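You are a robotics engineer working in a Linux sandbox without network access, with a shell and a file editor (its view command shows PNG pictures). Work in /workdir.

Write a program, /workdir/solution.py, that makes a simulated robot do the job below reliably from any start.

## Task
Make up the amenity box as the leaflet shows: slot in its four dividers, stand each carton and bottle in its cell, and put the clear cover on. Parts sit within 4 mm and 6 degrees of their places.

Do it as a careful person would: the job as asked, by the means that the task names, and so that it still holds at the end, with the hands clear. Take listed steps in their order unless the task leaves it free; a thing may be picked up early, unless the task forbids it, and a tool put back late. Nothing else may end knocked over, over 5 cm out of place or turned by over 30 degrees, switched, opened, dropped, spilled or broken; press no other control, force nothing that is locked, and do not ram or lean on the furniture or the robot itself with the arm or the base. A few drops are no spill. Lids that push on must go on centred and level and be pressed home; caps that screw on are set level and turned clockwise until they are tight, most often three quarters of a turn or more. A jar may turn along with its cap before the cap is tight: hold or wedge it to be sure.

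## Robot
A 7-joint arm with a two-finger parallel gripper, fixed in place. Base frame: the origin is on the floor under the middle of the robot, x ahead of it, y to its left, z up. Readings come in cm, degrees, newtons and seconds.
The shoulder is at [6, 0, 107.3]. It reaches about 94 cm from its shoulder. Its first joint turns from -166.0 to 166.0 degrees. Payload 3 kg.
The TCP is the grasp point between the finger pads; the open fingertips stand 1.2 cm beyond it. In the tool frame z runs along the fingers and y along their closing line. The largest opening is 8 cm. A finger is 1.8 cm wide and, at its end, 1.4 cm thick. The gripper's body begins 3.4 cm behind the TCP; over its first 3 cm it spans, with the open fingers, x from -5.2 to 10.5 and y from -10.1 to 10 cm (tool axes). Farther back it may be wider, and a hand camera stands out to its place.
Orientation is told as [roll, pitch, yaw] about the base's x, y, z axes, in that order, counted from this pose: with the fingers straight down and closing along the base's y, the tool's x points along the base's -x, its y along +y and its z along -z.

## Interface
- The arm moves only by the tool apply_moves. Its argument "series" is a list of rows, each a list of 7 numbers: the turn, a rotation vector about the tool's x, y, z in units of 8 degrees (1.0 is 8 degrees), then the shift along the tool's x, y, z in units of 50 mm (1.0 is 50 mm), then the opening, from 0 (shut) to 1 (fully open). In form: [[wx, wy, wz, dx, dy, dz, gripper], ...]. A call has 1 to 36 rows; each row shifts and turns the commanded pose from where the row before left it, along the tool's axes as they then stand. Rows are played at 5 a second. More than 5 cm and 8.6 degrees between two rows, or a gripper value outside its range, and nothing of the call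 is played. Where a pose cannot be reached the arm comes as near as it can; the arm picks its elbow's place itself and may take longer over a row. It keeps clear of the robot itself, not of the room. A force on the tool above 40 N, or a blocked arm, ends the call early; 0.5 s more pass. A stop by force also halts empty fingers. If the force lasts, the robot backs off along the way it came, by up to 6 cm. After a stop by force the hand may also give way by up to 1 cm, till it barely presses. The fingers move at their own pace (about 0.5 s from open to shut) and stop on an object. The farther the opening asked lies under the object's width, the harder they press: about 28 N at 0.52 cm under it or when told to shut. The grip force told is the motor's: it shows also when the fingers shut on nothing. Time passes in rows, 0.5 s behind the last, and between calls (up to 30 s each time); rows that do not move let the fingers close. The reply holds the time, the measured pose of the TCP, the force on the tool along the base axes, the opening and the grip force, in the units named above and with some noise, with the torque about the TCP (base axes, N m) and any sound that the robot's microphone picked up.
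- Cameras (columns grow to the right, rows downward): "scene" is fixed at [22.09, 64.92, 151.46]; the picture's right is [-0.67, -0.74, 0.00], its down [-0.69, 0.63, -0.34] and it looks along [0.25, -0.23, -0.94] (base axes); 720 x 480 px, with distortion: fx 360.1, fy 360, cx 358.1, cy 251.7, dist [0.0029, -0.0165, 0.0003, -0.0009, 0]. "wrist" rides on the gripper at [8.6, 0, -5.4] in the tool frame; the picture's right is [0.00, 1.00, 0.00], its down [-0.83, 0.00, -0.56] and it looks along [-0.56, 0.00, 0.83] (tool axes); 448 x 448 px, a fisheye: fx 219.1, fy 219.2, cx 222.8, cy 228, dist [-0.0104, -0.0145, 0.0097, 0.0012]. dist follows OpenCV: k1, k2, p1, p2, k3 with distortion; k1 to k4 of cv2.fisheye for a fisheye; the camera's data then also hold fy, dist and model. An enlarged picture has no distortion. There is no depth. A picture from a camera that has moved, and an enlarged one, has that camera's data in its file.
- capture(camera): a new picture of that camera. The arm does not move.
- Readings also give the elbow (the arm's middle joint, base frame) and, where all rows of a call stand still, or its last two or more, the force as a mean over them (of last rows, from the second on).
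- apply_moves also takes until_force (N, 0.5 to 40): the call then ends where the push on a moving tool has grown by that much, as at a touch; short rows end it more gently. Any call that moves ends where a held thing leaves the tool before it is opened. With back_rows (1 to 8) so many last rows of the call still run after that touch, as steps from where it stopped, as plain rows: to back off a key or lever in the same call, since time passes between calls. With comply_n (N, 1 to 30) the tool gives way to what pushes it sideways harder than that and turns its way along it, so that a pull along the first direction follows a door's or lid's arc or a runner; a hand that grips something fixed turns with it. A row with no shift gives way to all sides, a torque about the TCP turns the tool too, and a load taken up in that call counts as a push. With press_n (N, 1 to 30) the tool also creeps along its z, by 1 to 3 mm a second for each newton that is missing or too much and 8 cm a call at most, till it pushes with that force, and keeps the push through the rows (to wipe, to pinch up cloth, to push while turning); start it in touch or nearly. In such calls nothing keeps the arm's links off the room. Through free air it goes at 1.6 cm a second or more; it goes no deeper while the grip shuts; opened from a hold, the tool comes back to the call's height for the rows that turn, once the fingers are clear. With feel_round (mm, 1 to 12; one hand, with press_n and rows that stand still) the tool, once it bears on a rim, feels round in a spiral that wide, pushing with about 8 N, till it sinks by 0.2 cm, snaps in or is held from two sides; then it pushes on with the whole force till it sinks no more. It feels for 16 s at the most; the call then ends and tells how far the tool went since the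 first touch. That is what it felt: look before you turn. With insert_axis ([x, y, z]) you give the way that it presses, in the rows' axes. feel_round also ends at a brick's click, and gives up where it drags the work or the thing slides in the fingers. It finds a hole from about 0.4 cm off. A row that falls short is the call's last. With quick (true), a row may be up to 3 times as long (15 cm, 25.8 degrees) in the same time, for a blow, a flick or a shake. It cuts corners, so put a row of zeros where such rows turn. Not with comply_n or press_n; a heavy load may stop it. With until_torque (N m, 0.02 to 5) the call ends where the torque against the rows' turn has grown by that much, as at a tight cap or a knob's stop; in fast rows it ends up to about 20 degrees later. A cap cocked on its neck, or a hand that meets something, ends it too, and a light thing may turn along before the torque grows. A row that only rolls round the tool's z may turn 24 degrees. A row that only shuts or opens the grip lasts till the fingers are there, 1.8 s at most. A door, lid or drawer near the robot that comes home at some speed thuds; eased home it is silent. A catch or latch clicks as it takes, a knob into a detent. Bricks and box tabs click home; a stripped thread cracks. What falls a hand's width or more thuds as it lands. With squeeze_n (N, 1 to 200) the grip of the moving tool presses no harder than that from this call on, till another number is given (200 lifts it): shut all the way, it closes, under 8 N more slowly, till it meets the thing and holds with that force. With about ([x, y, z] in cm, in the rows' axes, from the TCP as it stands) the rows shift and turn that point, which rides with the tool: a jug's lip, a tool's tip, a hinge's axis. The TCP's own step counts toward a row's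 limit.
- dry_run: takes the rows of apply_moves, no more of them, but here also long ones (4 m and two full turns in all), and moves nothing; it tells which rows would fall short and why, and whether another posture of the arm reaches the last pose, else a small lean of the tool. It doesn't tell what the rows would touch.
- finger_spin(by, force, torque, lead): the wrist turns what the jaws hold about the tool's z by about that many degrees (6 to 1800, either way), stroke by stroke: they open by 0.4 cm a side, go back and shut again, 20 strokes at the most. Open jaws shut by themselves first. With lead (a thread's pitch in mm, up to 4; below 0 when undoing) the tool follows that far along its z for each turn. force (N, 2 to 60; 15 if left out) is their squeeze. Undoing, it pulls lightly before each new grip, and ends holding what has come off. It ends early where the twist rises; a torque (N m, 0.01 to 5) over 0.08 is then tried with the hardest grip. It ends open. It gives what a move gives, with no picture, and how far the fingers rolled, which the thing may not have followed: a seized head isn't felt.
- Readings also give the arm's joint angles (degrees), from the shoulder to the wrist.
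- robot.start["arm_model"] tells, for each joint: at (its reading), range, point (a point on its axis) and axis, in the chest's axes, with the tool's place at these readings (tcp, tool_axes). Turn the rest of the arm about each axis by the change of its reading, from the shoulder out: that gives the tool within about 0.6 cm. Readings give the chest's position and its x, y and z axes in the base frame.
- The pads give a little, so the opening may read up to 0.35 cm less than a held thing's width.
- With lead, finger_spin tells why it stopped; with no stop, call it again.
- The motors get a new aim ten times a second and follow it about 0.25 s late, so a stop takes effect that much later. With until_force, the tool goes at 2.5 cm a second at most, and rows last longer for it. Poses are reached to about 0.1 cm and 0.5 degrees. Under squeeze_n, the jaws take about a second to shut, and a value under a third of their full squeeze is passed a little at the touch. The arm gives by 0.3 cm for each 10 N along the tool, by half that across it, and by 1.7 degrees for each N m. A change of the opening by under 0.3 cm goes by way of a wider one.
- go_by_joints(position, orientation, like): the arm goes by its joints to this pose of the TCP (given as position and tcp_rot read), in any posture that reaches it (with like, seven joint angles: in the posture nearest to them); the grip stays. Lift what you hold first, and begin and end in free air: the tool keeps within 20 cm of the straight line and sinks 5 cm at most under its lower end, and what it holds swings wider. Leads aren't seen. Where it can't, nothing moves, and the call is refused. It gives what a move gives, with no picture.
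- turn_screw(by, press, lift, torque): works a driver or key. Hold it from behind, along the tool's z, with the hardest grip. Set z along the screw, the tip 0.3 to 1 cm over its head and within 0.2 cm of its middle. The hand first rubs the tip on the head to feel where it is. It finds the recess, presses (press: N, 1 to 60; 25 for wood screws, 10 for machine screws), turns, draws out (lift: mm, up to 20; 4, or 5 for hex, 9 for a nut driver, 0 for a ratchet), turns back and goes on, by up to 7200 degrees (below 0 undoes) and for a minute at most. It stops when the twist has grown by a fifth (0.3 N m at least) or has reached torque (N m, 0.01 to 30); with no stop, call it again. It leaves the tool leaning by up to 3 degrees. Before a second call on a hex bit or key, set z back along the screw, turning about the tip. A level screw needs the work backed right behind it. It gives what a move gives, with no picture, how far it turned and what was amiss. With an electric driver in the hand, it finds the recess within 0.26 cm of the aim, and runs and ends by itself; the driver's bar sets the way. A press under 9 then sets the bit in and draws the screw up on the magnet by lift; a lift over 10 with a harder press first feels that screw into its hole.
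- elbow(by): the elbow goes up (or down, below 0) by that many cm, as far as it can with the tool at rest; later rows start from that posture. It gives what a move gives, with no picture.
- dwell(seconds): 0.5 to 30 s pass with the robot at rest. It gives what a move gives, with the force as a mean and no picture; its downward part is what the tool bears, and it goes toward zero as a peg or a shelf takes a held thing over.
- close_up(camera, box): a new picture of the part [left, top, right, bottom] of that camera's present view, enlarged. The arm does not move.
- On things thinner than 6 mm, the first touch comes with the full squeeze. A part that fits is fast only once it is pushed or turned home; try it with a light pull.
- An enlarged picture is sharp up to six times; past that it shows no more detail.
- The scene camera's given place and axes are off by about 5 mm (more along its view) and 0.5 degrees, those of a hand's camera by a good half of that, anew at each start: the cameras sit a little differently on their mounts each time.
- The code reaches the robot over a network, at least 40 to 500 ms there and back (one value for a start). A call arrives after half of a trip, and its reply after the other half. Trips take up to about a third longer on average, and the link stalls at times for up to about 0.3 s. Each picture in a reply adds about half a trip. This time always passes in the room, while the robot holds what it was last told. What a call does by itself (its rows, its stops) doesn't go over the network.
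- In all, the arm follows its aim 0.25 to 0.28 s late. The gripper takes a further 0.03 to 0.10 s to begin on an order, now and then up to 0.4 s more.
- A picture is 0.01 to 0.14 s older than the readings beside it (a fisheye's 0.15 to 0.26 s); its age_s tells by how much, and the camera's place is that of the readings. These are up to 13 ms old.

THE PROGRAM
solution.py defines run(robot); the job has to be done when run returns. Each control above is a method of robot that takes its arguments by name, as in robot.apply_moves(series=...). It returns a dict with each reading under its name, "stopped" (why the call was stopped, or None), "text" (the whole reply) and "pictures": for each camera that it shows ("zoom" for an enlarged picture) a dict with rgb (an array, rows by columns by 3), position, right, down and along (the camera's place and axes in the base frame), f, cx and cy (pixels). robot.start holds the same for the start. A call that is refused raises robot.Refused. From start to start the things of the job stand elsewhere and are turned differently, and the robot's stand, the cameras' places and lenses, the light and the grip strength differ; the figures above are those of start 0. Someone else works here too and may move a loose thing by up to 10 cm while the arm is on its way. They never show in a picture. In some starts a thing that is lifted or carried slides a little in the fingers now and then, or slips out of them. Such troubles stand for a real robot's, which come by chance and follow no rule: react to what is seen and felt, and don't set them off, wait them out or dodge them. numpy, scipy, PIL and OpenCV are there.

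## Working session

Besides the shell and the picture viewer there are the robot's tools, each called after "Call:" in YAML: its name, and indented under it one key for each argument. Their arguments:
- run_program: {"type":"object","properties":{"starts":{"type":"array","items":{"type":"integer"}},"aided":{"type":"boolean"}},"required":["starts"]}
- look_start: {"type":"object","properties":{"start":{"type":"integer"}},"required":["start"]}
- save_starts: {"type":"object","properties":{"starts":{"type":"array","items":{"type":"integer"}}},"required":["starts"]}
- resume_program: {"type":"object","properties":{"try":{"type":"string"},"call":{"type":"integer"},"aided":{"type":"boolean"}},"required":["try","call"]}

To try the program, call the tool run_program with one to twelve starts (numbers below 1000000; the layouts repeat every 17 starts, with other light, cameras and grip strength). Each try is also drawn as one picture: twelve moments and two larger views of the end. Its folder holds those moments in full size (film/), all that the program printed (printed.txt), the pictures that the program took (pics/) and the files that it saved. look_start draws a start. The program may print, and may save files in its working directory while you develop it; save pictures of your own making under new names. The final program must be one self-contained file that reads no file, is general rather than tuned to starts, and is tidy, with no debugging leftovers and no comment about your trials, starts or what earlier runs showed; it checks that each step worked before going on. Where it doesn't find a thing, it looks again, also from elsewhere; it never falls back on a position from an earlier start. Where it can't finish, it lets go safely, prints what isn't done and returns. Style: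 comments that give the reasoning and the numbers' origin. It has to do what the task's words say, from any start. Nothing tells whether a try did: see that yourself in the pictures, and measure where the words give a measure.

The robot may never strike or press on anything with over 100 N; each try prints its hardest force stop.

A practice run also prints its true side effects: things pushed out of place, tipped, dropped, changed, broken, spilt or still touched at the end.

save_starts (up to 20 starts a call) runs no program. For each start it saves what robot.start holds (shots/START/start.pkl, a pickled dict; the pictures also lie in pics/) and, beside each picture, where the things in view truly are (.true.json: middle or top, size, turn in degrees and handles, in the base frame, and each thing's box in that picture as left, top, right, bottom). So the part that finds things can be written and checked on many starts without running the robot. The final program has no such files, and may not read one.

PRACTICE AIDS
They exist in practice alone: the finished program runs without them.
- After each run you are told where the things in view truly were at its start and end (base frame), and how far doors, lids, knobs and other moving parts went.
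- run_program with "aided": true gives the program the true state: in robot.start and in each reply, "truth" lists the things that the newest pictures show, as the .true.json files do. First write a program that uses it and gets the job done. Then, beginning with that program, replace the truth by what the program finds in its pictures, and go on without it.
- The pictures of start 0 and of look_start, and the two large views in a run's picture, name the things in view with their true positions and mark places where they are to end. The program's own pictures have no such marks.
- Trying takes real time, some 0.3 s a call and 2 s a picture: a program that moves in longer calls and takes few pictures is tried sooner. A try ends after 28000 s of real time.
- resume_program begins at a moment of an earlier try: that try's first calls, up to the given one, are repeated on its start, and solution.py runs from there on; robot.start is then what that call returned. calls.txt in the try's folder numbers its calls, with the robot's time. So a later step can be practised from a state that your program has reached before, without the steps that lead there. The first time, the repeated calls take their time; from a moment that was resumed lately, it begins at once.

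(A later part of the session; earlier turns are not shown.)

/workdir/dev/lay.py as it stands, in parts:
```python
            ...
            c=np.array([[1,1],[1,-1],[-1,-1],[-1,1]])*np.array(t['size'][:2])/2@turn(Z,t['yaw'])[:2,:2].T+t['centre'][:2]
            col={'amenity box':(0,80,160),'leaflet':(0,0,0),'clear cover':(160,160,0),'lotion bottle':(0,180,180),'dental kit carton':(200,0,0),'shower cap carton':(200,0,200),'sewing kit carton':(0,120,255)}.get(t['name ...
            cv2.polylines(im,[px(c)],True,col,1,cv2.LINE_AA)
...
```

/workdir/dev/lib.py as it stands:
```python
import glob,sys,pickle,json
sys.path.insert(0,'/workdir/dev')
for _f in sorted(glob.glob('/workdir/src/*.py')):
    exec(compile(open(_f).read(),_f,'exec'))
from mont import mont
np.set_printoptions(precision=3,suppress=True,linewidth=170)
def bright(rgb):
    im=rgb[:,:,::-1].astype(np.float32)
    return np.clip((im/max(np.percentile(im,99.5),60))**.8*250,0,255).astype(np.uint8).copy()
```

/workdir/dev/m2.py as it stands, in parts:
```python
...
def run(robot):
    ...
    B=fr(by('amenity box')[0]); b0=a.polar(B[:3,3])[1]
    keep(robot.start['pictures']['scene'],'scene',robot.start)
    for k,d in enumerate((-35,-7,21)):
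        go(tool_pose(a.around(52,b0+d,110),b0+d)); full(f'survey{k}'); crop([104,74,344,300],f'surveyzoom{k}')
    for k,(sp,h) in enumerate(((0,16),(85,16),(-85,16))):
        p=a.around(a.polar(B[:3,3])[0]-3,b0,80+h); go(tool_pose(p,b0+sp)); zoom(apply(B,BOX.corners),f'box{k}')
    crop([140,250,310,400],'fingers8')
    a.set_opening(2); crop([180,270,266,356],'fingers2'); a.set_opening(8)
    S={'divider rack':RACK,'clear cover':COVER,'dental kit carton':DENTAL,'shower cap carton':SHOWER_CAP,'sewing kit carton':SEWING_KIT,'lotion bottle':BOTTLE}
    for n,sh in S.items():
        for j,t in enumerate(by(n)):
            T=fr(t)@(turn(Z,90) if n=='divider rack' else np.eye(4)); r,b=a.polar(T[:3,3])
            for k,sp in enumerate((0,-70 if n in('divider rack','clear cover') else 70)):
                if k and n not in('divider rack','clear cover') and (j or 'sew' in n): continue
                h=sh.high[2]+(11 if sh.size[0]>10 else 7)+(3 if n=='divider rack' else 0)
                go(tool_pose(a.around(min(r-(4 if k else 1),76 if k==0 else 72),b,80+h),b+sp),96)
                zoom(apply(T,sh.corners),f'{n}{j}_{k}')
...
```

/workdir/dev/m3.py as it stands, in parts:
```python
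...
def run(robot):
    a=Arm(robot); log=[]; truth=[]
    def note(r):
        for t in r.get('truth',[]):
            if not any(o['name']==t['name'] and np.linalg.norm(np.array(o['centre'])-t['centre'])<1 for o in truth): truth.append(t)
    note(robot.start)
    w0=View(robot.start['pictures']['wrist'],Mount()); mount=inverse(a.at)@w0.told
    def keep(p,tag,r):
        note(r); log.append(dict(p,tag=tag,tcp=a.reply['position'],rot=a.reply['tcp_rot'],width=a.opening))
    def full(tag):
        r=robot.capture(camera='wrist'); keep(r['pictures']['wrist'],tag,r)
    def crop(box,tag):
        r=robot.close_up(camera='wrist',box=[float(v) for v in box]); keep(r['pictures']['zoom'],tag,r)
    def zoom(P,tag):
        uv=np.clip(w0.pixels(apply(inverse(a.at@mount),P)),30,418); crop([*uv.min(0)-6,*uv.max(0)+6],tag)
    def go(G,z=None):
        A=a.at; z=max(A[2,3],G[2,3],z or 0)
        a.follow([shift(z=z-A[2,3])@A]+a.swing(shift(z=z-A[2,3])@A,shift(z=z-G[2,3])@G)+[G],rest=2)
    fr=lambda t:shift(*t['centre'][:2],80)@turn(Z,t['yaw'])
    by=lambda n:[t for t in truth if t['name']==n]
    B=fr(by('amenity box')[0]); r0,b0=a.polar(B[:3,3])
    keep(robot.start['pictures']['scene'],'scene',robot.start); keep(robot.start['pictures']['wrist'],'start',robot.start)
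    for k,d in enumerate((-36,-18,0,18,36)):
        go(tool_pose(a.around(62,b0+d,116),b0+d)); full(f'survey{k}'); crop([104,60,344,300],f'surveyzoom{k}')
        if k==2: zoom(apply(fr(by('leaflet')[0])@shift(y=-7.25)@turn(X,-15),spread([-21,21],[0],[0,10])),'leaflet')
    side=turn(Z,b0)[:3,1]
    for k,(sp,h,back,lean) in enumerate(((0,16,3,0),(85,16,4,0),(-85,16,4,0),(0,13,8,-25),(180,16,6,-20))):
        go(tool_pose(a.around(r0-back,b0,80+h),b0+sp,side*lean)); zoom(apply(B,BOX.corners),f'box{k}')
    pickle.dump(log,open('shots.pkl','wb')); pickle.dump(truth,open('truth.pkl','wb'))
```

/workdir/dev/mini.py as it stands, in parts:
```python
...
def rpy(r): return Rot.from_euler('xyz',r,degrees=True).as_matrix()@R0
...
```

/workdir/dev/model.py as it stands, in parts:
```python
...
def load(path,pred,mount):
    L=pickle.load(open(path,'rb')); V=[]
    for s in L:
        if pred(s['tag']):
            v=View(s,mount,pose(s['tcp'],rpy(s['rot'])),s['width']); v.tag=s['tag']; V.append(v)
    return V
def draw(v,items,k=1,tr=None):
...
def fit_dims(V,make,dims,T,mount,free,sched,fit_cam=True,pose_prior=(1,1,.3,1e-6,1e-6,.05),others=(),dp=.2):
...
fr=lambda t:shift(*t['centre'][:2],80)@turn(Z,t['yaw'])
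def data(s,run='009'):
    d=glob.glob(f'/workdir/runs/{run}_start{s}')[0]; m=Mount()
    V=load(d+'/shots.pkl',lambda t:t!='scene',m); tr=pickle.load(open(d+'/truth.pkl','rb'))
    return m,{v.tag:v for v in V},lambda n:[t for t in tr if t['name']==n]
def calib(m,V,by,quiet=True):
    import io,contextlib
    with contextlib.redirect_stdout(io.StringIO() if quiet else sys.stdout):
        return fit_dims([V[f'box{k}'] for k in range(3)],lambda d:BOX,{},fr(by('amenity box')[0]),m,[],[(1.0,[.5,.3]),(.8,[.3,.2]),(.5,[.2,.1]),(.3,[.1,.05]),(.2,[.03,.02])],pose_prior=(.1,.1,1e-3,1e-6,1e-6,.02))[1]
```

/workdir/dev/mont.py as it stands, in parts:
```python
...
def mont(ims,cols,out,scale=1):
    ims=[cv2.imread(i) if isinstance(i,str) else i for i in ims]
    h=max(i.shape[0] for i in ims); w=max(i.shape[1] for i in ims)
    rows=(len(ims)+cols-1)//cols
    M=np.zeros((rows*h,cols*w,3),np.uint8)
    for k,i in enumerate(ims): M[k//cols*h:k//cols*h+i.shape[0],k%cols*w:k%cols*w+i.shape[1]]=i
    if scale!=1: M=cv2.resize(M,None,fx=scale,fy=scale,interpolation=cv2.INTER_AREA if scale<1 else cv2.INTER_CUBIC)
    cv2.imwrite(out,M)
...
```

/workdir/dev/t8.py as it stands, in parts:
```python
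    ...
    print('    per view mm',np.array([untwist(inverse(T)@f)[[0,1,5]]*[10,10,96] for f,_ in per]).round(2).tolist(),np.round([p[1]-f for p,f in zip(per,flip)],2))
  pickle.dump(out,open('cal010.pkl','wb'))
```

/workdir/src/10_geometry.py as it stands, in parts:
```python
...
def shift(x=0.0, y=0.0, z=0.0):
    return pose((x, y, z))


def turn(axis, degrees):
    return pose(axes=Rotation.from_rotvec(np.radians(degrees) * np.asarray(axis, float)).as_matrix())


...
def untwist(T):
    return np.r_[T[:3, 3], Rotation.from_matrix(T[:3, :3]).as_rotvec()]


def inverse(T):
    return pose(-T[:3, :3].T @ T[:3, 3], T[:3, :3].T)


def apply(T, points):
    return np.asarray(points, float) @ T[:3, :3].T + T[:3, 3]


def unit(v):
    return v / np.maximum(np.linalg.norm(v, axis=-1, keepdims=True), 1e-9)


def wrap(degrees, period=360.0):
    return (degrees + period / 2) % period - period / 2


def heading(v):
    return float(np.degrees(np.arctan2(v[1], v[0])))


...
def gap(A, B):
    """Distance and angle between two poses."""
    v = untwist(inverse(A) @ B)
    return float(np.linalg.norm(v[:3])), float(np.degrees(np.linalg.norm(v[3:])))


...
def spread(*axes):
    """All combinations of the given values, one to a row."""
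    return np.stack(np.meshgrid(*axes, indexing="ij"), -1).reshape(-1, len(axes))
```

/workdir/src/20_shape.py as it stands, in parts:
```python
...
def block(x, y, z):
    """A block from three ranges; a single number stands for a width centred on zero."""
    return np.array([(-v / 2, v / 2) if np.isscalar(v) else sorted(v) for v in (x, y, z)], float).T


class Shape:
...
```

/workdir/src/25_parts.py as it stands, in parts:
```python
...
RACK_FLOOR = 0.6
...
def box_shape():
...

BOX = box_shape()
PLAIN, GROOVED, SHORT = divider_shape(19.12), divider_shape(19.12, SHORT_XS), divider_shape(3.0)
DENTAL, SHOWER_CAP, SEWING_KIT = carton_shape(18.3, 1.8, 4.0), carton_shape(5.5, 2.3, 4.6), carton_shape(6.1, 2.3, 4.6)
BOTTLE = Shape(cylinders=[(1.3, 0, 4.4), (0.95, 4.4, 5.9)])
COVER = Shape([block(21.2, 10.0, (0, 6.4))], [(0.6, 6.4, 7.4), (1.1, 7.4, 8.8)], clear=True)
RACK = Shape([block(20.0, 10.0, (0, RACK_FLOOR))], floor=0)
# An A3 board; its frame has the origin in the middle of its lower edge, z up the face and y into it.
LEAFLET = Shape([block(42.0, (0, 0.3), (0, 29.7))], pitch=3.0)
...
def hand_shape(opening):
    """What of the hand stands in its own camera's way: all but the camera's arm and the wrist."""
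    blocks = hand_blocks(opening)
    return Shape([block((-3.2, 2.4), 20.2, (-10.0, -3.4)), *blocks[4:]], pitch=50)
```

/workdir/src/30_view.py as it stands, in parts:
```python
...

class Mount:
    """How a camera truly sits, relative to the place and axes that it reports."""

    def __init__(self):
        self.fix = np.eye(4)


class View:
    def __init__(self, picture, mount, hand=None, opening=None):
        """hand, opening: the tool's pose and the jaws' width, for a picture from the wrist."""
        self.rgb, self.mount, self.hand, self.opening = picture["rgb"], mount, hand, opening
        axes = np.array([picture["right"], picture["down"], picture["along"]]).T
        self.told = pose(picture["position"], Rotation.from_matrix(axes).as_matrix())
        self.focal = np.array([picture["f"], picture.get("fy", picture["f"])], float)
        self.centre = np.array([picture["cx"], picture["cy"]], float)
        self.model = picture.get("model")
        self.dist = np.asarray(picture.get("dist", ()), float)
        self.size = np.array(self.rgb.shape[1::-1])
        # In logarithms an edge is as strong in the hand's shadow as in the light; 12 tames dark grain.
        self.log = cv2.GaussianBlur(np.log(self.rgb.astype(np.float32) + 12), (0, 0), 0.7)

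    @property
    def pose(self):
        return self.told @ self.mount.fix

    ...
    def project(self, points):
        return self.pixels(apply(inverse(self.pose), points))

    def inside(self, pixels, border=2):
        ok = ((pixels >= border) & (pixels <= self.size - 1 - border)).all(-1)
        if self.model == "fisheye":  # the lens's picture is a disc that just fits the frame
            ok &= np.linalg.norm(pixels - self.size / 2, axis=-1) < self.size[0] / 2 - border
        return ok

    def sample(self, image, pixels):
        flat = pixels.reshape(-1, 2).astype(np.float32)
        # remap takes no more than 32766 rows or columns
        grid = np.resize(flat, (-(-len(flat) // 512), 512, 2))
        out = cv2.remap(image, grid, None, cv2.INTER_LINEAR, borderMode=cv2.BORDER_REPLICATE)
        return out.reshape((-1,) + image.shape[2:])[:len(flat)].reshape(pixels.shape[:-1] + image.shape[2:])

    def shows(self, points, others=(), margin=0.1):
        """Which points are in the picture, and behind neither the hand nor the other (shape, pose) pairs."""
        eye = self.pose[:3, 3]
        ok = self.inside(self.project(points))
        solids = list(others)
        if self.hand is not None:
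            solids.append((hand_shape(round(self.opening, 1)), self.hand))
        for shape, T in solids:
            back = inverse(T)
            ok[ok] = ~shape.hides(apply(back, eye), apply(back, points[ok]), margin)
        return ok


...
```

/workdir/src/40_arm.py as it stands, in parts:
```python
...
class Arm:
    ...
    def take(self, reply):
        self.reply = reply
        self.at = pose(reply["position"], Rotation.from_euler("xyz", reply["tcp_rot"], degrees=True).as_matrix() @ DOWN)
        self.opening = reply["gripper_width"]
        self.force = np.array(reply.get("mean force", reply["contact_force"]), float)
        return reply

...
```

```bash
cd /workdir/dev && cat > t9.py <<'P'
from model import *
S=[36,39,41,42,43,44,45,46,47,48,49,50]
cal=pickle.load(open('cal010.pkl','rb'))
rng=np.random.default_rng(0)
def face(x,y,z,n=40): return np.c_[rng.uniform(*x,n),rng.uniform(*y,n),np.full(n,z)]
def sides(sh,n=60):
    p=rng.uniform(sh.low*.85+[0,0,.5],sh.high*[.85,.85,.9],(n,3)); p[:,1]=np.sign(p[:,1])*(sh.high[1]+.02); return p
def ring(r,z,n=40):
    a=rng.uniform(0,6.28,n); return np.c_[r*np.cos(a),r*np.sin(a),rng.uniform(*z,n)]
D={}
poses={}
for s in S:
    m,V,by=data(s,'010'); m.fix=cal[s][0]; views=[V[f'surveyzoom{k}'] for k in range(5)]
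    things=[('box',BOX,cal[s][1])]
    for n,sh,k in(('dental',DENTAL,'dental kit carton'),('pink',SHOWER_CAP,'shower cap carton'),('orange',SEWING_KIT,'sewing kit carton'),('bottle',BOTTLE,'lotion bottle'),('cover',COVER,'clear cover'),('plain',PLAIN,'plain long divider')):
        for t in by(k): things.append((n,sh,shift(z=.6*(n=='plain'))@fr(t)))
    things.append(('rack',RACK,fr(by('divider rack')[0])@turn(Z,90)))
    things.append(('grey',GROOVED,things[-1][2]@shift(z=.6)))
    things.append(('leaflet',LEAFLET,fr(by('leaflet')[0])@shift(y=-7.25)@turn(X,-15)))
    oth=[(sh,T) for _,sh,T in things]
    for v in views+[V['box0'],V['box1']]:
        def put(c,P):
            P=P[v.shows(P,oth,-.01)]
            if len(P): D.setdefault((s,v.tag),{}).setdefault(c,[]).append(v.sample(v.log,v.project(P)))
        P=apply(things[-1][2]@turn(X,15),face((-30,50),(-22,-2),0,500))
        for n,sh,T in things: P=P[~((np.abs(apply(inverse(T),P)-sh.middle)[:,:2]<sh.size[:2]/2+1).all(1))]
        put('table',P)
        for n,sh,T in things:
            if n in('dental','pink','orange'):
                P=apply(T,np.r_[sides(sh),face((-sh.high[0]*.8,sh.high[0]*.8),(.5,.7),sh.high[2]+.01)])
                if n=='dental':
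                    c=np.concatenate([w.sample(w.log,w.project(P[w.shows(P,oth,-.01)])) for w in views if w.shows(P,oth,-.01).any()]); n='blue' if np.median(c[:,2]-c[:,1])>0 else 'green'
                put(n,P)
            if n=='box': put('box',apply(T,np.r_[face((-9,6),(-3.5,3.5),1.01),face((-11,11),(-5.4,-4.8),1.01,20)]))
            if n=='rack': put('rack',apply(T,face((-9.5,9.5),(-2.5,-1),.61)))
            if n=='bottle': put('cap',apply(T,face((-.5,.5),(-.5,.5),5.91,15))); put('lotion',apply(T,ring(1.31,(3.9,4.2)))); 
            if n=='cover': put('knob',apply(T,face((-.5,.5),(-.5,.5),8.81,15))); put('cover',apply(T,face((-9,9),(-4,4),6.41)))
            if n=='plain': put('cream',apply(T,sides(sh)+[0,0,.5]))
            if n=='grey': put('grey',apply(T,sides(PLAIN)+[0,0,.3]))
            if n=='leaflet': put('paper',apply(T,np.c_[rng.uniform(-20,-12,40),np.full(40,-.02),rng.uniform(1.5,8,40)]))
    poses[s]=things
A={}
for k,d in D.items():
    if 'table' not in d: continue
    t=np.concatenate(d['table'])
    if len(t)<30: continue
    ref=np.median(t,0); A.setdefault('raw',[]).append(ref[None])
    for c,L in d.items(): A.setdefault(c,[]).append(np.concatenate(L)-ref)
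im=np.full((900,1500,3),255,np.uint8)
cols=dict(table=(60,60,160),blue=(255,0,0),green=(0,170,0),pink=(255,0,255),orange=(0,120,255),box=(0,70,130),rack=(0,200,200),cap=(200,200,0),lotion=(0,255,150),knob=(0,0,0),cover=(180,150,255),cream=(200,200,200),grey=(100,100,100),paper=(255,200,150),raw=(0,0,255))
for j,(c,L) in enumerate(A.items()):
    L=np.concatenate(L); f=np.c_[L[:,0]-L[:,1],L[:,2]-L[:,1],L[:,1]]; print(c,len(f),np.percentile(f,[10,50,90],axis=0).T.round(2).tolist())
    for p in f[rng.permutation(len(f))[:500]]:
        cv2.circle(im,(int(500+p[0]*380),int(420-p[1]*380)),1,cols[c],-1); cv2.circle(im,(int(1150+p[2]*200),int(420-p[1]*380)),1,cols[c],-1)
    cv2.putText(im,c,(10,20+20*j),0,.6,cols[c],2)
cv2.imwrite('a.png',im); pickle.dump(A,open('colours.pkl','wb'))
P
python3 t9.py
```

```text
raw 77 [[0.38, 0.43, 0.47], [-0.3, -0.26, -0.21], [3.95, 4.34, 4.53]]
table 8817 [[-0.07, -0.0, 0.04], [-0.03, 0.0, 0.06], [-0.53, 0.0, 0.24]]
blue 2963 [[-0.77, -0.69, -0.44], [0.37, 0.5, 0.54], [-0.57, -0.05, 0.48]]
green 2174 [[-0.77, -0.69, -0.51], [-0.09, -0.05, -0.02], [-0.43, 0.2, 0.54]]
pink 2202 [[-0.07, -0.0, 0.06], [0.17, 0.25, 0.28], [-0.39, 0.21, 0.67]]
orange 2006 [[-0.02, 0.02, 0.08], [-0.44, -0.35, -0.22], [-0.41, 0.18, 0.56]]
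cap 899 [[-0.41, -0.38, -0.34], [0.11, 0.15, 0.17], [0.5, 0.96, 1.12]]
lotion 1384 [[-0.3, -0.24, -0.14], [-0.29, -0.2, -0.07], [0.05, 0.46, 0.74]]
box 3254 [[-0.08, -0.03, 0.02], [-0.3, -0.22, -0.14], [-0.62, 0.04, 0.56]]
cover 831 [[-0.36, -0.28, -0.18], [0.08, 0.11, 0.14], [-0.17, -0.04, 0.07]]
cream 1082 [[-0.36, -0.31, -0.24], [-0.04, 0.04, 0.11], [-0.25, 0.13, 0.62]]
rack 1675 [[-0.29, -0.2, -0.17], [-0.25, -0.21, 0.05], [-0.39, 0.36, 0.56]]
grey 967 [[-0.35, -0.3, -0.23], [-0.11, 0.03, 0.1], [-0.44, -0.14, 0.25]]
paper 1307 [[-0.4, -0.36, -0.17], [0.01, 0.15, 0.18], [-0.02, 0.71, 0.84]]
knob 276 [[-0.22, -0.19, -0.16], [-0.51, -0.46, -0.4], [-0.4, -0.19, -0.04]]
```

View /workdir/dev/a.png

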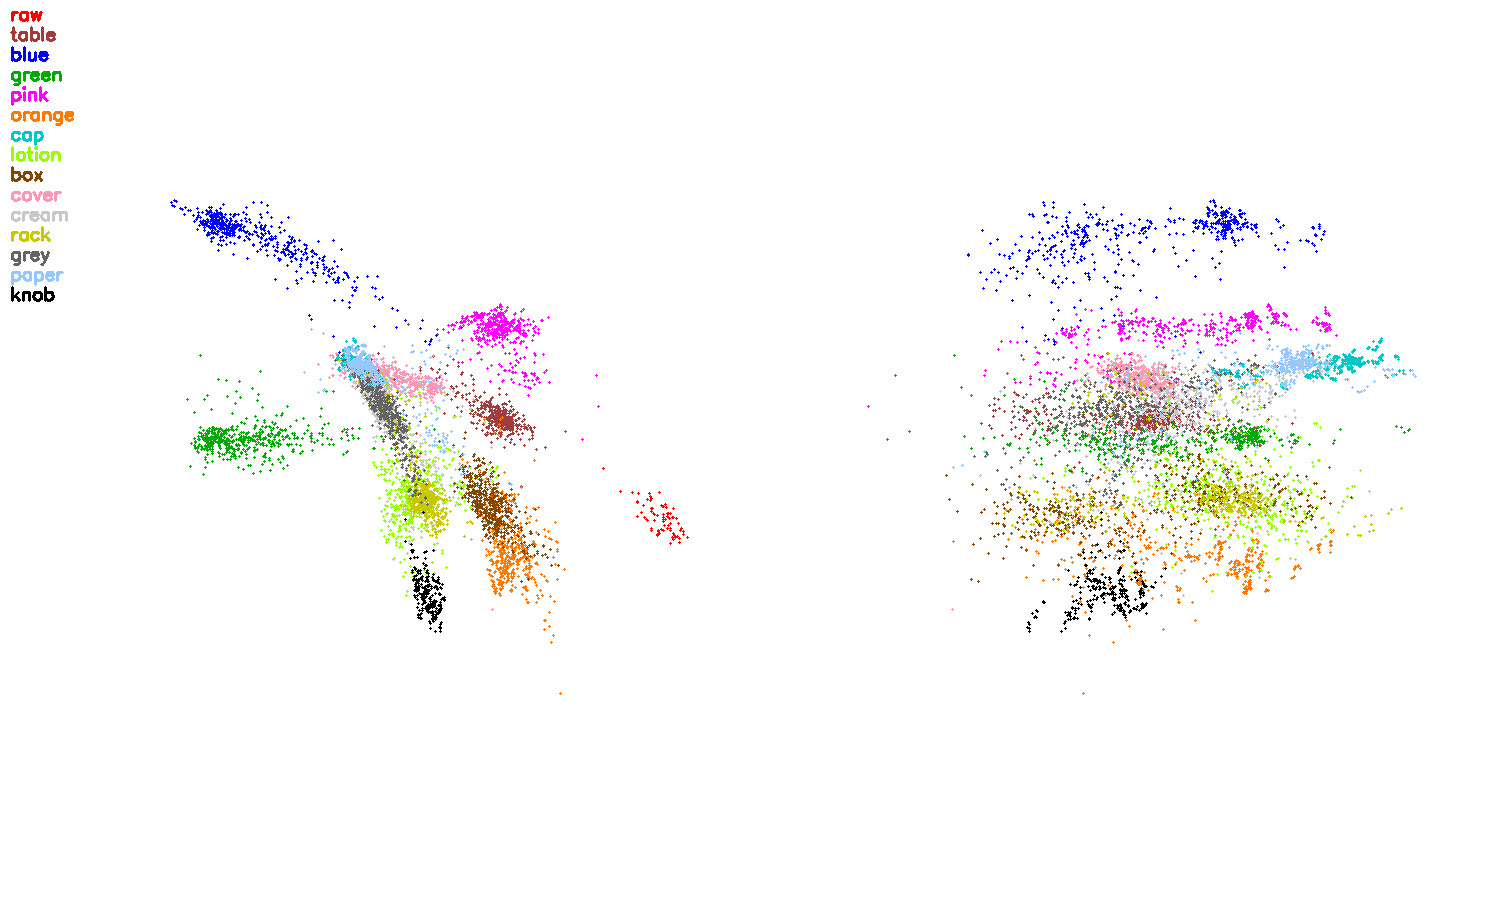

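```bash
cd /workdir/dev && cat > t10.py <<'P'
from model import *
ims=[]
sched=[(.4,[.15,.08]),(.25,[.06,.03]),(.2,[.03,.02])]
import io,contextlib
def last(f):
    b=io.StringIO()
    with contextlib.redirect_stdout(b): r=f()
    print(' | '.join(b.getvalue().strip().split('\n')[-2:])[:10],b.getvalue().strip().split('\n')[-1]); return r
for s in (17,18,21,23,26):
    m,V,by=data(s); B=calib(m,V,by)
    vs=[V['lotion bottle0_0'],V['lotion bottle0_1']]
    mk=lambda d:Shape(cylinders=[(d['r'],0,d['h']),(d['c'],d['h'],d['t'])])
    d,T=last(lambda:fit_dims(vs,mk,dict(r=1.3,h=4.4,c=1.05,t=5.9),fr(by('lotion bottle')[0]),m,['r','h','c','t'],sched,False,(.3,.3,1e-6,1e-6,1e-6,1e-6)))
    if s in(17,23): ims+=[draw(vs[1],[(mk(d),T)])]
    vs=[V['clear cover0_0'],V['clear cover0_1']]
    mk=lambda d:Shape([block(d['l'],d['w'],(0,d['h']))],[(d['s'],d['h'],d['k0']),(d['k'],d['k0'],d['t'])],clear=True)
    d,T=last(lambda:fit_dims(vs,mk,dict(l=21.2,w=10,h=6.4,s=.6,k0=7.4,k=1.1,t=8.8),fr(by('clear cover')[0]),m,['l','w','h','k0','k','t'],sched,False,(.3,.3,1e-6,1e-6,1e-6,.02),dp=.1))
    if s in(17,23): ims+=[draw(v,[(mk(d),T)]) for v in vs]
    R=fr(by('divider rack')[0])@turn(Z,90); vs=[V['divider rack0_0'],V['divider rack0_1']]
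    def mk(d):
        up=(.6,d['h']); b=[block(20,10,(0,.6))]
        for y,x,l in [(3.5,d['x'],d['l']),(3.5,-d['x'],d['l']),(0,d['x'],d['l']),(0,-d['x'],d['l']),(-3.5,5,d['ls']),(-3.5,-5,d['ls'])]:
            for q in(1,-1): b.append(block((x-l/2,x+l/2),(y+q*d['g'],y+q*d['o']),up))
        return Shape(b,floor=0,pitch=1.5)
    oth=[(PLAIN,R@shift(0,3.5,.6)),(GROOVED,R@shift(0,0,.6)),(SHORT,R@shift(5,-3.5,.6)),(SHORT,R@shift(-5,-3.5,.6))]
    try:
        d,T=last(lambda:fit_dims(vs,mk,dict(h=1.6,x=7,l=2,ls=2,g=.26,o=.66),R,m,['h','x','l','ls','g','o'],sched,False,(.3,.3,1e-6,1e-6,1e-6,.02),oth))
        if s in(17,23): ims+=[draw(vs[1],[(mk(d),T)]+oth)]
    except AssertionError as e: print('x',e)
mont(ims,4,'a.png',.9)
P
python3 t10.py
```

```text
share 0.78 {'r': 1.328, 'h': 3.969, 'c': 1.052, 't': 5.922}
share 0.61 {'l': 21.346, 'w': 9.926, 'h': 6.484, 'k0': 7.486, 'k': 1.169, 't': 8.647}
share 0.77 {'h': 1.594, 'x': 7.039, 'l': 1.861, 'ls': 1.784, 'g': 0.26, 'o': 0.921}
share 0.79 {'r': 1.33, 'h': 3.894, 'c': 1.056, 't': 5.86}
share 0.65 {'l': 20.788, 'w': 9.59, 'h': 6.883, 'k0': 7.645, 'k': 1.152, 't': 8.809}
share 0.74 {'h': 1.587, 'x': 7.019, 'l': 1.877, 'ls': 1.822, 'g': 0.26, 'o': 0.892}
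share 0.78 {'r': 1.328, 'h': 3.913, 'c': 1.055, 't': 5.88}
share 0.67 {'l': 20.961, 'w': 9.742, 'h': 6.827, 'k0': 7.71, 'k': 1.145, 't': 8.857}
share 0.68 {'h': 1.593, 'x': 7.013, 'l': 1.853, 'ls': 1.937, 'g': 0.186, 'o': 0.714}
share 0.80 {'r': 1.329, 'h': 3.927, 'c': 1.052, 't': 5.868}
share 0.65 {'l': 20.854, 'w': 9.667, 'h': 6.94, 'k0': 7.702, 'k': 1.127, 't': 8.942}
share 0.73 {'h': 1.477, 'x': 7.001, 'l': 1.902, 'ls': 1.98, 'g': 0.26, 'o': 0.877}
share 0.76 {'r': 1.335, 'h': 3.885, 'c': 1.029, 't': 5.921}
share 0.61 {'l': 21.121, 'w': 9.932, 'h': 6.68, 'k0': 7.577, 'k': 1.172, 't': 8.715}
share 0.67 {'h': 1.442, 'x': 6.963, 'l': 1.947, 'ls': 2.235, 'g': 0.26, 'o': 0.894}
```

View /workdir/dev/a.png

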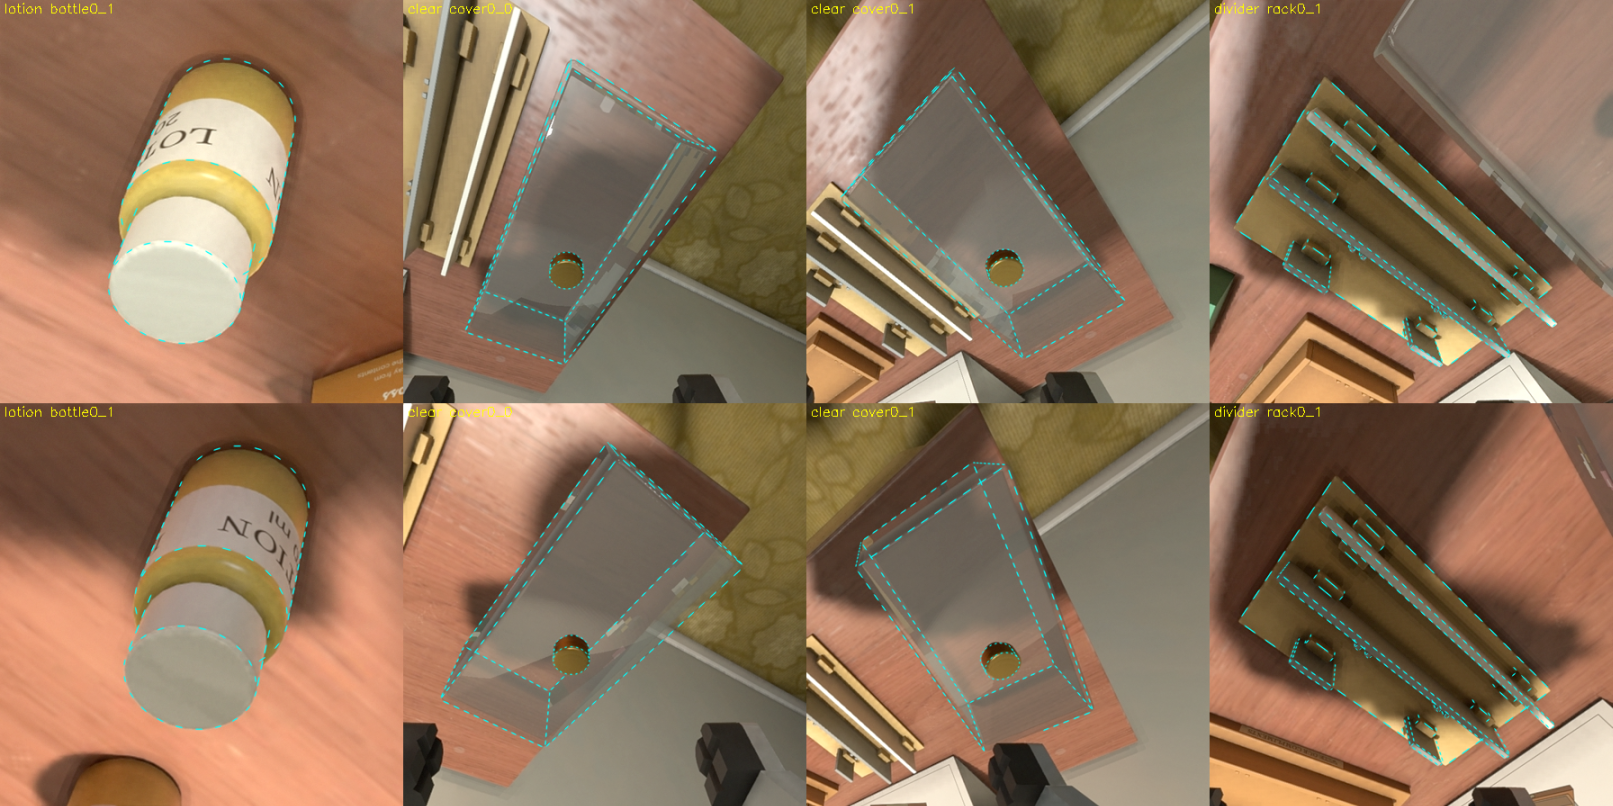

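```bash
cd /workdir && python3 - <<'P'
s=open('src/25_parts.py').read()
s=s.replace("BOTTLE = Shape(cylinders=[(1.3, 0, 4.4), (0.95, 4.4, 5.9)])","BOTTLE = Shape(cylinders=[(1.33, 0, 3.92), (1.05, 3.92, 5.9)])")
s=s.replace("COVER = Shape([block(21.2, 10.0, (0, 6.4))], [(0.6, 6.4, 7.4), (1.1, 7.4, 8.8)], clear=True)","COVER = Shape([block(21.1, 9.9, (0, 6.8))], [(0.6, 6.8, 7.6), (1.14, 7.6, 8.8)], clear=True)")
s=s.replace("RACK = Shape([block(20.0, 10.0, (0, RACK_FLOOR))], floor=0)","""RACK = rack_shape()""")
s=s.replace('''BOX = box_shape()''','''def rack_shape():
    clips = [(x, y) for x in (-7.0, 7.0) for y in (3.5, 0.0)] + [(-5.0, -3.5), (5.0, -3.5)]
    return Shape([block(20.0, 10.0, (0, RACK_FLOOR))]
                 + [block((x - 0.93, x + 0.93), (y + s * 0.26, y + s * 0.9), (RACK_FLOOR, 1.6))
                    for x, y in clips for s in (1, -1)], floor=0)


BOX = box_shape()''')
open('src/25_parts.py','w').write(s)

s=open('src/30_view.py').read()
s=s.replace('''class Mount:
    """How a camera truly sits, relative to the place and axes that it reports."""

    def __init__(self):
        self.fix = np.eye(4)
''','''# Colours as log(red/green) and log(blue/green), which shadows leave alone, less those of the dresser's top,
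# with the radius that holds nine tenths of their pixels. Read off the parts under a dozen lights.
COLOURS = dict(wood=(0.0, 0.0, 0.11), blue=(-0.66, 0.48, 0.26), green=(-0.66, -0.05, 0.22), pink=(0.0, 0.25, 0.12),
               orange=(0.02, -0.36, 0.11), tan=(-0.03, -0.23, 0.12), yellow=(-0.22, -0.21, 0.12),
               brass=(-0.19, -0.46, 0.12), white=(-0.37, 0.14, 0.1), grey=(-0.31, 0.04, 0.14), misty=(-0.27, 0.11, 0.11))


class Mount:
    """How a camera truly sits, relative to the place and axes that it reports, and its colour cast."""

    def __init__(self):
        self.fix = np.eye(4)
        self.wood = np.array([0.43, -0.26])  # the dresser's colour in a camera without a cast

    def balance(self, views):
        """Follows the dresser's colour, the commonest one near the usual, to where it lies in these views."""
        tints = np.concatenate([v.tint[::4, ::4].reshape(-1, 2) for v in views])
        for width in (0.08, 0.06, 0.05, 0.04, 0.04):
            weights = np.exp(-0.5 * ((tints - self.wood) ** 2).sum(1) / width ** 2) + 1e-12
            self.wood = weights @ tints / weights.sum()
''')
s=s.replace('''(0, 0), 0.7)

''','''(0, 0), 0.7)
        self.tint = self.log[..., ::2] - self.log[..., 1:2]

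''',1)
s=s.replace('''    def shows(self, points, others=(), margin=0.1):
        """Which points are in the picture, and behind neither the hand nor the other (shape, pose) pairs."""
        eye = self.pose[:3, 3]
        ok = self.inside(self.project(points))
        solids = list(others)
        if self.hand is not None:
            solids.append((hand_shape(round(self.opening, 1)), self.hand))
        for shape, T in solids:
''','''    def likeness(self, colours, pixels):
        """From 0 to 1, how like one of the colours each pixel is."""
        tint = self.sample(self.tint, pixels) - self.mount.wood
        return np.max([1 / (1 + (((tint - COLOURS[c][:2]) ** 2).sum(-1) / COLOURS[c][2] ** 2) ** 2) for c in colours], 0)

    @functools.cached_property
    def free(self):
        """A mask of the pixels that the hand leaves free, for when there are too many points to trace."""
        mask = np.ones(self.rgb.shape[:2], np.float32)
        if self.hand is not None:
            for low, high in hand_shape(round(self.opening, 1)).blocks:
                cuts = np.linspace(low[1], high[1], 9)  # in slices, as the fisheye bends long edges
                for ends in zip(cuts, cuts[1:]):
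                    outline = self.project(apply(self.hand, spread((low[0], high[0]), ends, (max(low[2], -5), high[2]))))
                    cv2.fillConvexPoly(mask, cv2.convexHull(np.clip(outline, -9000, 9000).astype(np.int32)), 0)
        return mask

    def shows(self, points, others=(), margin=0.1):
        """Which points are in the picture, and behind neither the hand nor the other (shape, pose) pairs."""
        eye = self.pose[:3, 3]
        ok = self.inside(self.project(points))
        solids = list(others)
        if self.hand is not None:
            solids.append((hand_shape(round(self.opening, 1)), self.hand))
        for shape, T in solids:
''')
open('src/30_view.py','w').write(s)
P
cat > src/35_search.py <<'P'
# ----------------------------------------------------------------------------------------------
# Things, and the search for them by colour.
# ----------------------------------------------------------------------------------------------


class Thing:
    def __init__(self, name, shape, colours, spots=(), body=None, period=180):
        """body: points that show one of its colours from wherever they are seen, by default a grid through
        its bulk; spots: more such (colours, points); period: the turn about z after which it looks the same."""
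        if body is None:
            inset = np.minimum(0.3, shape.size / 2.5)
            body = spread(*map(np.linspace, shape.low + inset, shape.high - inset, (7, 2, 2)))
        self.name, self.shape, self.colours, self.period = name, shape, colours, period
        self.marks = [(colours, body), *spots]
        self.pose = None  # in the base frame, once found
        self.place = None  # in the box's frame, for the parts that go in

    def rim(self, rest):
        """Points on the ground 1 cm round the thing, as it lies at rest."""
        corners = apply(rest, self.shape.corners)
        foot = corners[corners[:, 2] < corners[:, 2].min() + 3]
        (x0, y0, _), (x1, y1, _) = foot.min(0) - 1, foot.max(0) + 1
        return np.r_[spread(np.linspace(x0, x1, 6), (y0, y1), [0]), spread((x0, x1), np.linspace(y0, y1, 5)[1:-1], [0])]

    def looks(self, views, T, others=()):
        """From 0 to 1, how well its colours show if it is at T."""
        shares = []
        for colours, points in self.marks:
            points = apply(T, points)
            seen = np.concatenate([v.likeness(colours, v.project(points))[v.shows(points, others)] for v in views])
            shares.append(seen.sum() / (len(seen) + 1))
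        return float(np.mean(shares))


def circle(radius, z):
    return np.array([turn(Z, a)[:3, 0] * radius + z * Z for a in range(0, 360, 45)])


class Plan:
    """A map of the ground round a centre, on which the views are laid at any height."""

    CELL = 0.4

    def __init__(self, views, centre, radius):
        self.views, self.radius, self.centre = views, radius, np.asarray(centre, float)
        steps = np.arange(-radius - 24, radius + 24, self.CELL)  # 24: half the leaflet, the widest thing
        self.points = spread(steps, steps, [0]).reshape(len(steps), len(steps), 3) + self.centre
        self.pixels, self.layers = {}, {}

    def layer(self, colours, height):
        """For each cell, how well the views agree that one of the colours is that high over it."""
        level = round(height / self.CELL)
        if level not in self.pixels:
            self.pixels[level] = []
            for view in self.views:
                seen = apply(inverse(view.pose), self.points + level * self.CELL * Z).astype(np.float32)
                ok = seen[..., 2] > 0.4 * np.linalg.norm(seen, axis=2)
                pixels = view.pixels(seen[ok]).astype(np.float32)
                free = view.inside(pixels) & (view.sample(view.free, pixels) > 0.5)
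                ok[ok] = free
                self.pixels[level].append((ok, pixels[free]))
        if (colours, level) not in self.layers:
            total, count = np.zeros((2, *self.points.shape[:2]), np.float32)
            for view, (ok, pixels) in zip(self.views, self.pixels[level]):
                if len(pixels):
                    total[ok] += view.likeness(colours, pixels)
                    count += ok
            self.layers[colours, level] = total / (count + 0.2)
        return self.layers[colours, level]

    def candidates(self, thing, rest, keep=3):
        """The best few (score, pose) for the thing lying as in rest, shifted and turned on the ground:
        its colours should fill its bulk, and not the ground round it."""
        groups = [(colours, apply(rest, points), 1 / len(thing.marks)) for colours, points in thing.marks]
        first = self.layer(thing.colours, groups[0][1][:, 2].min())
        near = np.linalg.norm(self.points - self.centre, axis=2) < self.radius
        seeds = np.argwhere(near & (ndimage.maximum_filter(first, 7) > 0.4))
        groups.append((thing.colours, thing.rim(rest), -0.5))
        period = thing.period if rest[2, 2] > 0.99 else 360
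        yaws = np.arange(0, max(period, 1), np.clip(90 / thing.shape.size.max(), 3, 12))
        scores = np.zeros((len(yaws), len(seeds)), np.float32)
        cells = seeds @ [len(first), 1]
        for row, yaw in zip(scores, yaws):
            for colours, points, weight in groups:
                offsets = np.rint(apply(turn(Z, yaw), points)[:, :2] / self.CELL).astype(int) @ [len(first), 1]
                for offset, height in zip(offsets, points[:, 2]):
                    row += weight / len(points) * self.layer(colours, height).take(cells + offset, mode="clip")
        found = []
        while len(found) < keep and scores.size and scores.max() > 0.15:
            i, j = np.unravel_index(scores.argmax(), scores.shape)
            found.append((float(scores[i, j]), pose(self.points[tuple(seeds[j])]) @ turn(Z, yaws[i]) @ rest))
            scores[:, np.linalg.norm(seeds - seeds[j], axis=1) * self.CELL < 2.0] = 0
        return found
P
cd dev && cat > t11.py <<'P'
from model import *
import time
S=[36,39,41,42,43,44,45,46,47,48,49,50]
def kit():
    return {'leaflet':Thing('leaflet',LEAFLET,('white',),body=spread(np.linspace(-20.3,20.3,9),[0],(.8,3,7)),period=360),
     'amenity box':Thing('box',BOX,('tan',),body=np.r_[spread(np.linspace(-11,11,7),(-5.2,0,5.2),[1]),spread((-9.8,0,9.8),(-4.2,4.2),[3.2])]),
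     'divider rack':Thing('rack',RACK,('yellow',),body=spread(np.linspace(-9.6,9.6,7),(-4.6,-1.8,1.8,4.6),[.6])),
     'clear cover':Thing('cover',COVER,('misty',),[(('brass',),circle(.6,8.7))],spread(np.linspace(-10,10,7),(-4.4,4.4),(.4,6.4))),
     'blue':Thing('blue',DENTAL,('blue',)),'green':Thing('green',DENTAL,('green',)),
     'shower cap carton':Thing('pink',SHOWER_CAP,('pink',)),'sewing kit carton':Thing('orange',SEWING_KIT,('orange',)),
     'lotion bottle':Thing('bottle',BOTTLE,('white','yellow'),[(('white',),circle(.7,5.8)),(('yellow',),circle(1.2,4.1))],np.r_[circle(1,.5),circle(1,3)],0)}
if __name__=='__main__':
  for s in S[int(sys.argv[1]):int(sys.argv[2])]:
    m,V,by=data(s,'010'); t0=time.time(); views=[V[f'{sys.argv[3]}{k}'] for k in range(5)]; m.balance(views)
    c=views[2].hand[:3,3]*[1,1,0]; c=c+unit(c-[6,0,0])*10+[0,0,80]
    P=Plan(views,c,60); out=[]
    for n,th in kit().items():
        rest=turn(X,-15) if n=='leaflet' else np.eye(4)
        cs=P.candidates(th,rest,4); tr=[fr(t)@(shift(y=-7.25) if n=='leaflet' else turn(Z,90*(n=='divider rack'))) for t in by('dental kit carton' if n in('blue','green') else n)]
        o=[]
        for sc,T in cs:
            R=min(tr,key=lambda R:gap(R,T)[0]); d=gap(R,T)[0]; dy=wrap(heading(T[:3,0])-heading(R[:3,0]),180)*(th.period>0)
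            if d<2: o.append(f'*{sc:.2f}({d:.1f},{dy:.0f})')
            elif not any(x[0]!='*' for x in o): o.append(f'{sc:.2f}')
        out.append(th.name+' '+' '.join(o))
    print(s,m.wood,round(time.time()-t0,1),'; '.join(out))
P
python3 t11.py 0 6 survey > /tmp/a & python3 t11.py 6 12 survey >/tmp/b; wait; cat /tmp/a /tmp/b
```

```text
36 [ 0.387 -0.203] 6.0 leaflet 0.71 *0.69(0.4,-0); box *0.67(0.5,-0) *0.54(2.0,-0) 0.52; rack *0.60(0.5,1) 0.50; cover *0.51(0.7,1) 0.39; blue *0.64(0.1,-1) 0.59 *0.58(2.0,-1); green *0.67(0.2,-2) 0.58; pink *0.75(0.3,-6) *0.53(1.9,-6) 0.52; orange *0.55(0.5,-8) *0.41(1.6,4) 0.38; bottle *0.55(0.4,-0) *0.54(0.4,-0) 0.46
39 [ 0.47  -0.315] 5.7 leaflet 0.68; box *0.68(0.5,-1) 0.55; rack *0.57(0.6,-1) *0.45(1.5,-1) 0.45; cover *0.53(0.8,-0) 0.46; blue *0.65(0.6,-3) *0.62(1.8,-3) 0.60; green *0.69(0.4,3) *0.64(1.9,3) 0.60; pink *0.65(0.7,-2) 0.47 *0.44(1.6,-14); orange *0.49(0.5,-4) 0.35 *0.34(1.8,-4); bottle *0.56(0.6,-0) *0.54(0.7,-0) 0.42
41 [ 0.383 -0.217] 6.3 leaflet 0.65 *0.64(0.5,-1); box *0.72(0.9,-0) 0.60; rack *0.60(0.6,0) 0.49; cover *0.49(1.0,-1) 0.28; blue *0.65(0.5,-3) 0.56 *0.53(1.8,-3); green *0.67(0.9,1) 0.58 *0.58(1.3,1); pink *0.67(0.7,-3) *0.50(2.0,-3) 0.44 *0.31(1.5,-3); orange *0.65(0.1,1) 0.46; bottle *0.53(0.6,0) *0.52(0.6,-0) 0.45
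42 [ 0.422 -0.256] 5.7 leaflet 0.69; box *0.69(0.1,-2) *0.58(1.9,-2) 0.56; rack *0.63(0.3,0) 0.52; cover *0.62(0.4,1) 0.45; blue *0.79(0.4,-1) 0.69; green *0.69(0.4,1) *0.61(1.8,1) 0.59; pink *0.73(0.3,3) *0.53(2.0,3) 0.44; orange *0.57(0.1,6) *0.39(1.9,6) *0.39(1.9,6) 0.37; bottle *0.55(0.1,-0) *0.52(0.1,0) 0.47
43 [ 0.412 -0.252] 5.1 leaflet 0.73; box *0.72(0.3,-1) 0.61 *0.59(1.7,-1); rack *0.58(0.5,0) 0.48; cover *0.52(0.5,-2) 0.40; blue *0.60(0.5,-1) 0.54 *0.53(2.0,-1); green *0.79(0.1,2) 0.71; pink *0.70(0.8,3) 0.51 *0.45(1.3,-9); orange *0.51(0.4,-4) *0.39(1.7,-4) 0.35; bottle *0.54(0.4,0) *0.54(0.6,-0) 0.46
44 [ 0.409 -0.291] 4.9 leaflet *0.67(0.4,1) 0.63; box *0.65(0.3,2) *0.53(1.7,2) 0.52; rack *0.58(0.3,2) 0.49; cover *0.59(0.2,-1) 0.44; blue *0.62(0.4,-1) 0.57; green *0.66(0.2,0) 0.61; pink *0.71(0.3,-3) 0.51 *0.44(1.9,-3) *0.43(1.8,-3); orange *0.52(0.1,1) 0.38; bottle *0.55(0.3,0) *0.54(0.1,-0) 0.46
45 [ 0.446 -0.297] 5.9 leaflet *0.72(0.4,-0) 0.70; box *0.68(0.4,-0) 0.54; rack *0.64(0.1,-0) 0.51; cover *0.61(0.1,-2) 0.46; blue *0.61(0.7,-1) 0.57; green *0.67(0.4,-2) 0.59 *0.59(2.0,-2); pink *0.73(0.1,4) 0.44 *0.39(2.0,4); orange *0.53(0.2,2) *0.37(1.9,2) *0.36(1.9,2) 0.35; bottle *0.55(0.1,-0) *0.50(0.4,0) 0.46
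46 [ 0.436 -0.258] 5.4 leaflet *0.70(0.3,0) 0.69; box *0.55(0.1,-1) 0.47 *0.43(2.0,-1); rack *0.60(0.4,-1) 0.52; cover *0.53(0.4,-1) 0.43; blue *0.67(1.1,-2) *0.58(1.2,-2) 0.52; green *0.64(0.4,2) *0.58(1.6,-3) 0.57; pink *0.71(0.4,5) *0.48(1.8,5) 0.42; orange *0.48(0.4,0) 0.35 *0.34(1.6,0); bottle *0.54(0.4,-0) *0.51(0.3,-0) 0.44
47 [ 0.428 -0.29 ] 4.8 leaflet 0.65; box *0.59(0.1,1) 0.45 *0.44(1.9,1); rack *0.64(0.1,0) 0.51; cover *0.61(0.1,3) 0.50; blue *0.78(0.4,3) 0.71 *0.70(2.0,-2); green *0.72(0.4,1) 0.60; pink *0.52(0.3,4) 0.40 *0.29(1.7,4); orange *0.57(0.5,-7) *0.45(1.6,-7) 0.44; bottle *0.54(0.3,0) 0.45 *0.45(0.3,-0)
48 [ 0.447 -0.276] 5.2 leaflet *0.74(0.6,-0) 0.70; box *0.66(0.2,1) 0.54; rack *0.58(0.4,-0) 0.51; cover *0.39(0.6,-47) 0.33; blue *0.60(0.2,-1) 0.53; green *0.61(0.3,3) *0.54(1.8,3) 0.54; pink *0.71(0.1,6) 0.47; orange *0.50(0.8,-2) *0.44(1.2,-2) *0.34(1.7,-2) 0.34; bottle *0.50(0.3,-0) *0.47(0.2,0) 0.45
49 [ 0.454 -0.273] 5.3 leaflet 0.63 *0.63(0.8,-1); box *0.67(0.5,-1) 0.55; rack *0.61(0.4,0) 0.50 *0.47(1.9,0); cover *0.64(0.1,1) 0.48; blue *0.65(0.7,2) 0.58; green *0.71(0.4,-1) 0.63 *0.61(1.9,-1); pink *0.74(0.3,-3) *0.47(1.9,9) *0.43(1.8,-3) 0.42; orange *0.56(0.6,6) *0.48(1.5,-6) *0.43(1.6,-6) 0.33; bottle *0.56(0.3,0) *0.54(0.2,0) 0.45
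50 [ 0.426 -0.232] 4.8 leaflet 0.70; box *0.65(0.5,-1) 0.51; rack *0.57(0.4,2) 0.48; cover *0.49(0.4,2) 0.46; blue *0.73(0.4,0) *0.63(2.0,0) 0.62; green *0.67(0.5,0) 0.58; pink *0.65(0.5,-3) *0.50(1.6,9) 0.47; orange *0.67(0.6,3) 0.50 *0.49(1.7,3); bottle *0.53(0.3,-0) *0.53(0.7,0) 0.45
```

```bash
cd /workdir/dev && cat > t12.py <<'P'
from model import *
for s in (36,44):
    L=pickle.load(open(f'/workdir/runs/010_start{s}/shots.pkl','rb'))
    for x in L[1:]:
        if 'zoom' in x['tag'] : continue
        v=View(x,Mount()); H=pose(x['tcp'],rpy(x['rot'])); N=inverse(H)@v.told
        if x['tag']=='start': N0=N; print(x['position'],x['right'],x['rot'],N[:3,3],{k:x[k] for k in x if k in('age_s',)})
        Hc=v.told@inverse(N0); print(s,x['tag'],(Hc-H)[:3,3]*10,np.degrees(untwist(inverse(H)@Hc)[3:]),x['rot'])
P
python3 t12.py
```

```text
[ 26.71  42.35 110.8 ] [-0.  1.  0.] [0.0, 0.0, 0.0] [ 8.63 -0.05 -5.38] {'age_s': 0.164}
36 start [0. 0. 0.] [0. 0. 0.] [0.0, 0.0, 0.0]
36 survey0 [-0.246  0.062  0.395] [0.04  0.071 0.031] [0.0, -0.2, 10.3]
36 survey1 [-0.2    0.247  0.234] [ 0.032  0.043 -0.045] [0.0, 0.2, 28.2]
36 survey2 [-0.31   0.17  -0.046] [0.035 0.031 0.022] [0.0, 0.0, 46.3]
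36 leaflet [-0.301  0.066 -0.041] [0.035 0.027 0.029] [0.0, 0.0, 46.3]
36 survey3 [-0.574 -0.394  0.237] [ 0.042  0.042 -0.06 ] [0.1, 0.0, 64.3]
36 survey4 [-0.603 -0.305  0.217] [ 0.018  0.021 -0.04 ] [-0.2, 0.1, 82.5]
36 box0 [-0.561  0.026  0.395] [ 0.022 -0.027  0.038] [0.4, -0.1, 46.2]
36 box1 [-0.524 -0.802  0.384] [ 0.035  0.043 -0.026] [0.0, 0.1, 131.1]
36 box2 [0.11  0.144 0.101] [-0.016 -0.001 -0.016] [-0.1, 0.0, -38.4]
36 box3 [-0.547 -0.014  0.112] [-0.001  0.043  0.023] [-0.2, -25.1, 46.3]
36 box4 [ 0.099 -0.917  0.384] [ 0.008  0.057 -0.022] [-0.1, 19.8, -133.9]
[ 30.71  13.42 115.3 ] [-0.001  1.     0.   ] [0.0, 0.0, 0.0] [ 8.67  0.06 -5.4 ] {'age_s': 0.227}
44 start [-0.  0.  0.] [0. 0. 0.] [0.0, 0.0, 0.0]
44 survey0 [-0.023 -0.143  0.035] [ 0.01  -0.024  0.029] [0.1, 0.0, 10.1]
44 survey1 [ 0.113 -0.23  -0.231] [0.079 0.054 0.007] [0.1, -0.1, 28.5]
44 survey2 [0.152 0.032 0.054] [0.065 0.002 0.042] [-0.4, 0.1, 46.0]
44 leaflet [0.153 0.029 0.05 ] [0.068 0.004 0.042] [-0.4, 0.1, 46.0]
44 survey3 [0.582 0.612 0.175] [0.088 0.083 0.056] [0.3, -0.2, 64.3]
44 survey4 [ 0.688  0.957 -0.362] [0.1   0.074 0.025] [-0.1, 0.3, 82.3]
44 box0 [ 0.46   0.213 -0.114] [ 0.036  0.077 -0.003] [0.0, -0.2, 46.0]
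44 box1 [ 0.081  1.137 -0.336] [0.089 0.19  0.016] [0.0, -0.1, 131.2]
44 box2 [-0.395 -0.106 -0.476] [-0.041  0.049  0.02 ] [0.0, 0.2, -38.6]
44 box3 [ 0.389 -0.235  0.223] [0.054 0.04  0.01 ] [-0.1, -24.6, 46.1]
44 box4 [-0.915  0.522 -0.404] [-0.022  0.155 -0.022] [0.0, 20.4, -134.0]
```

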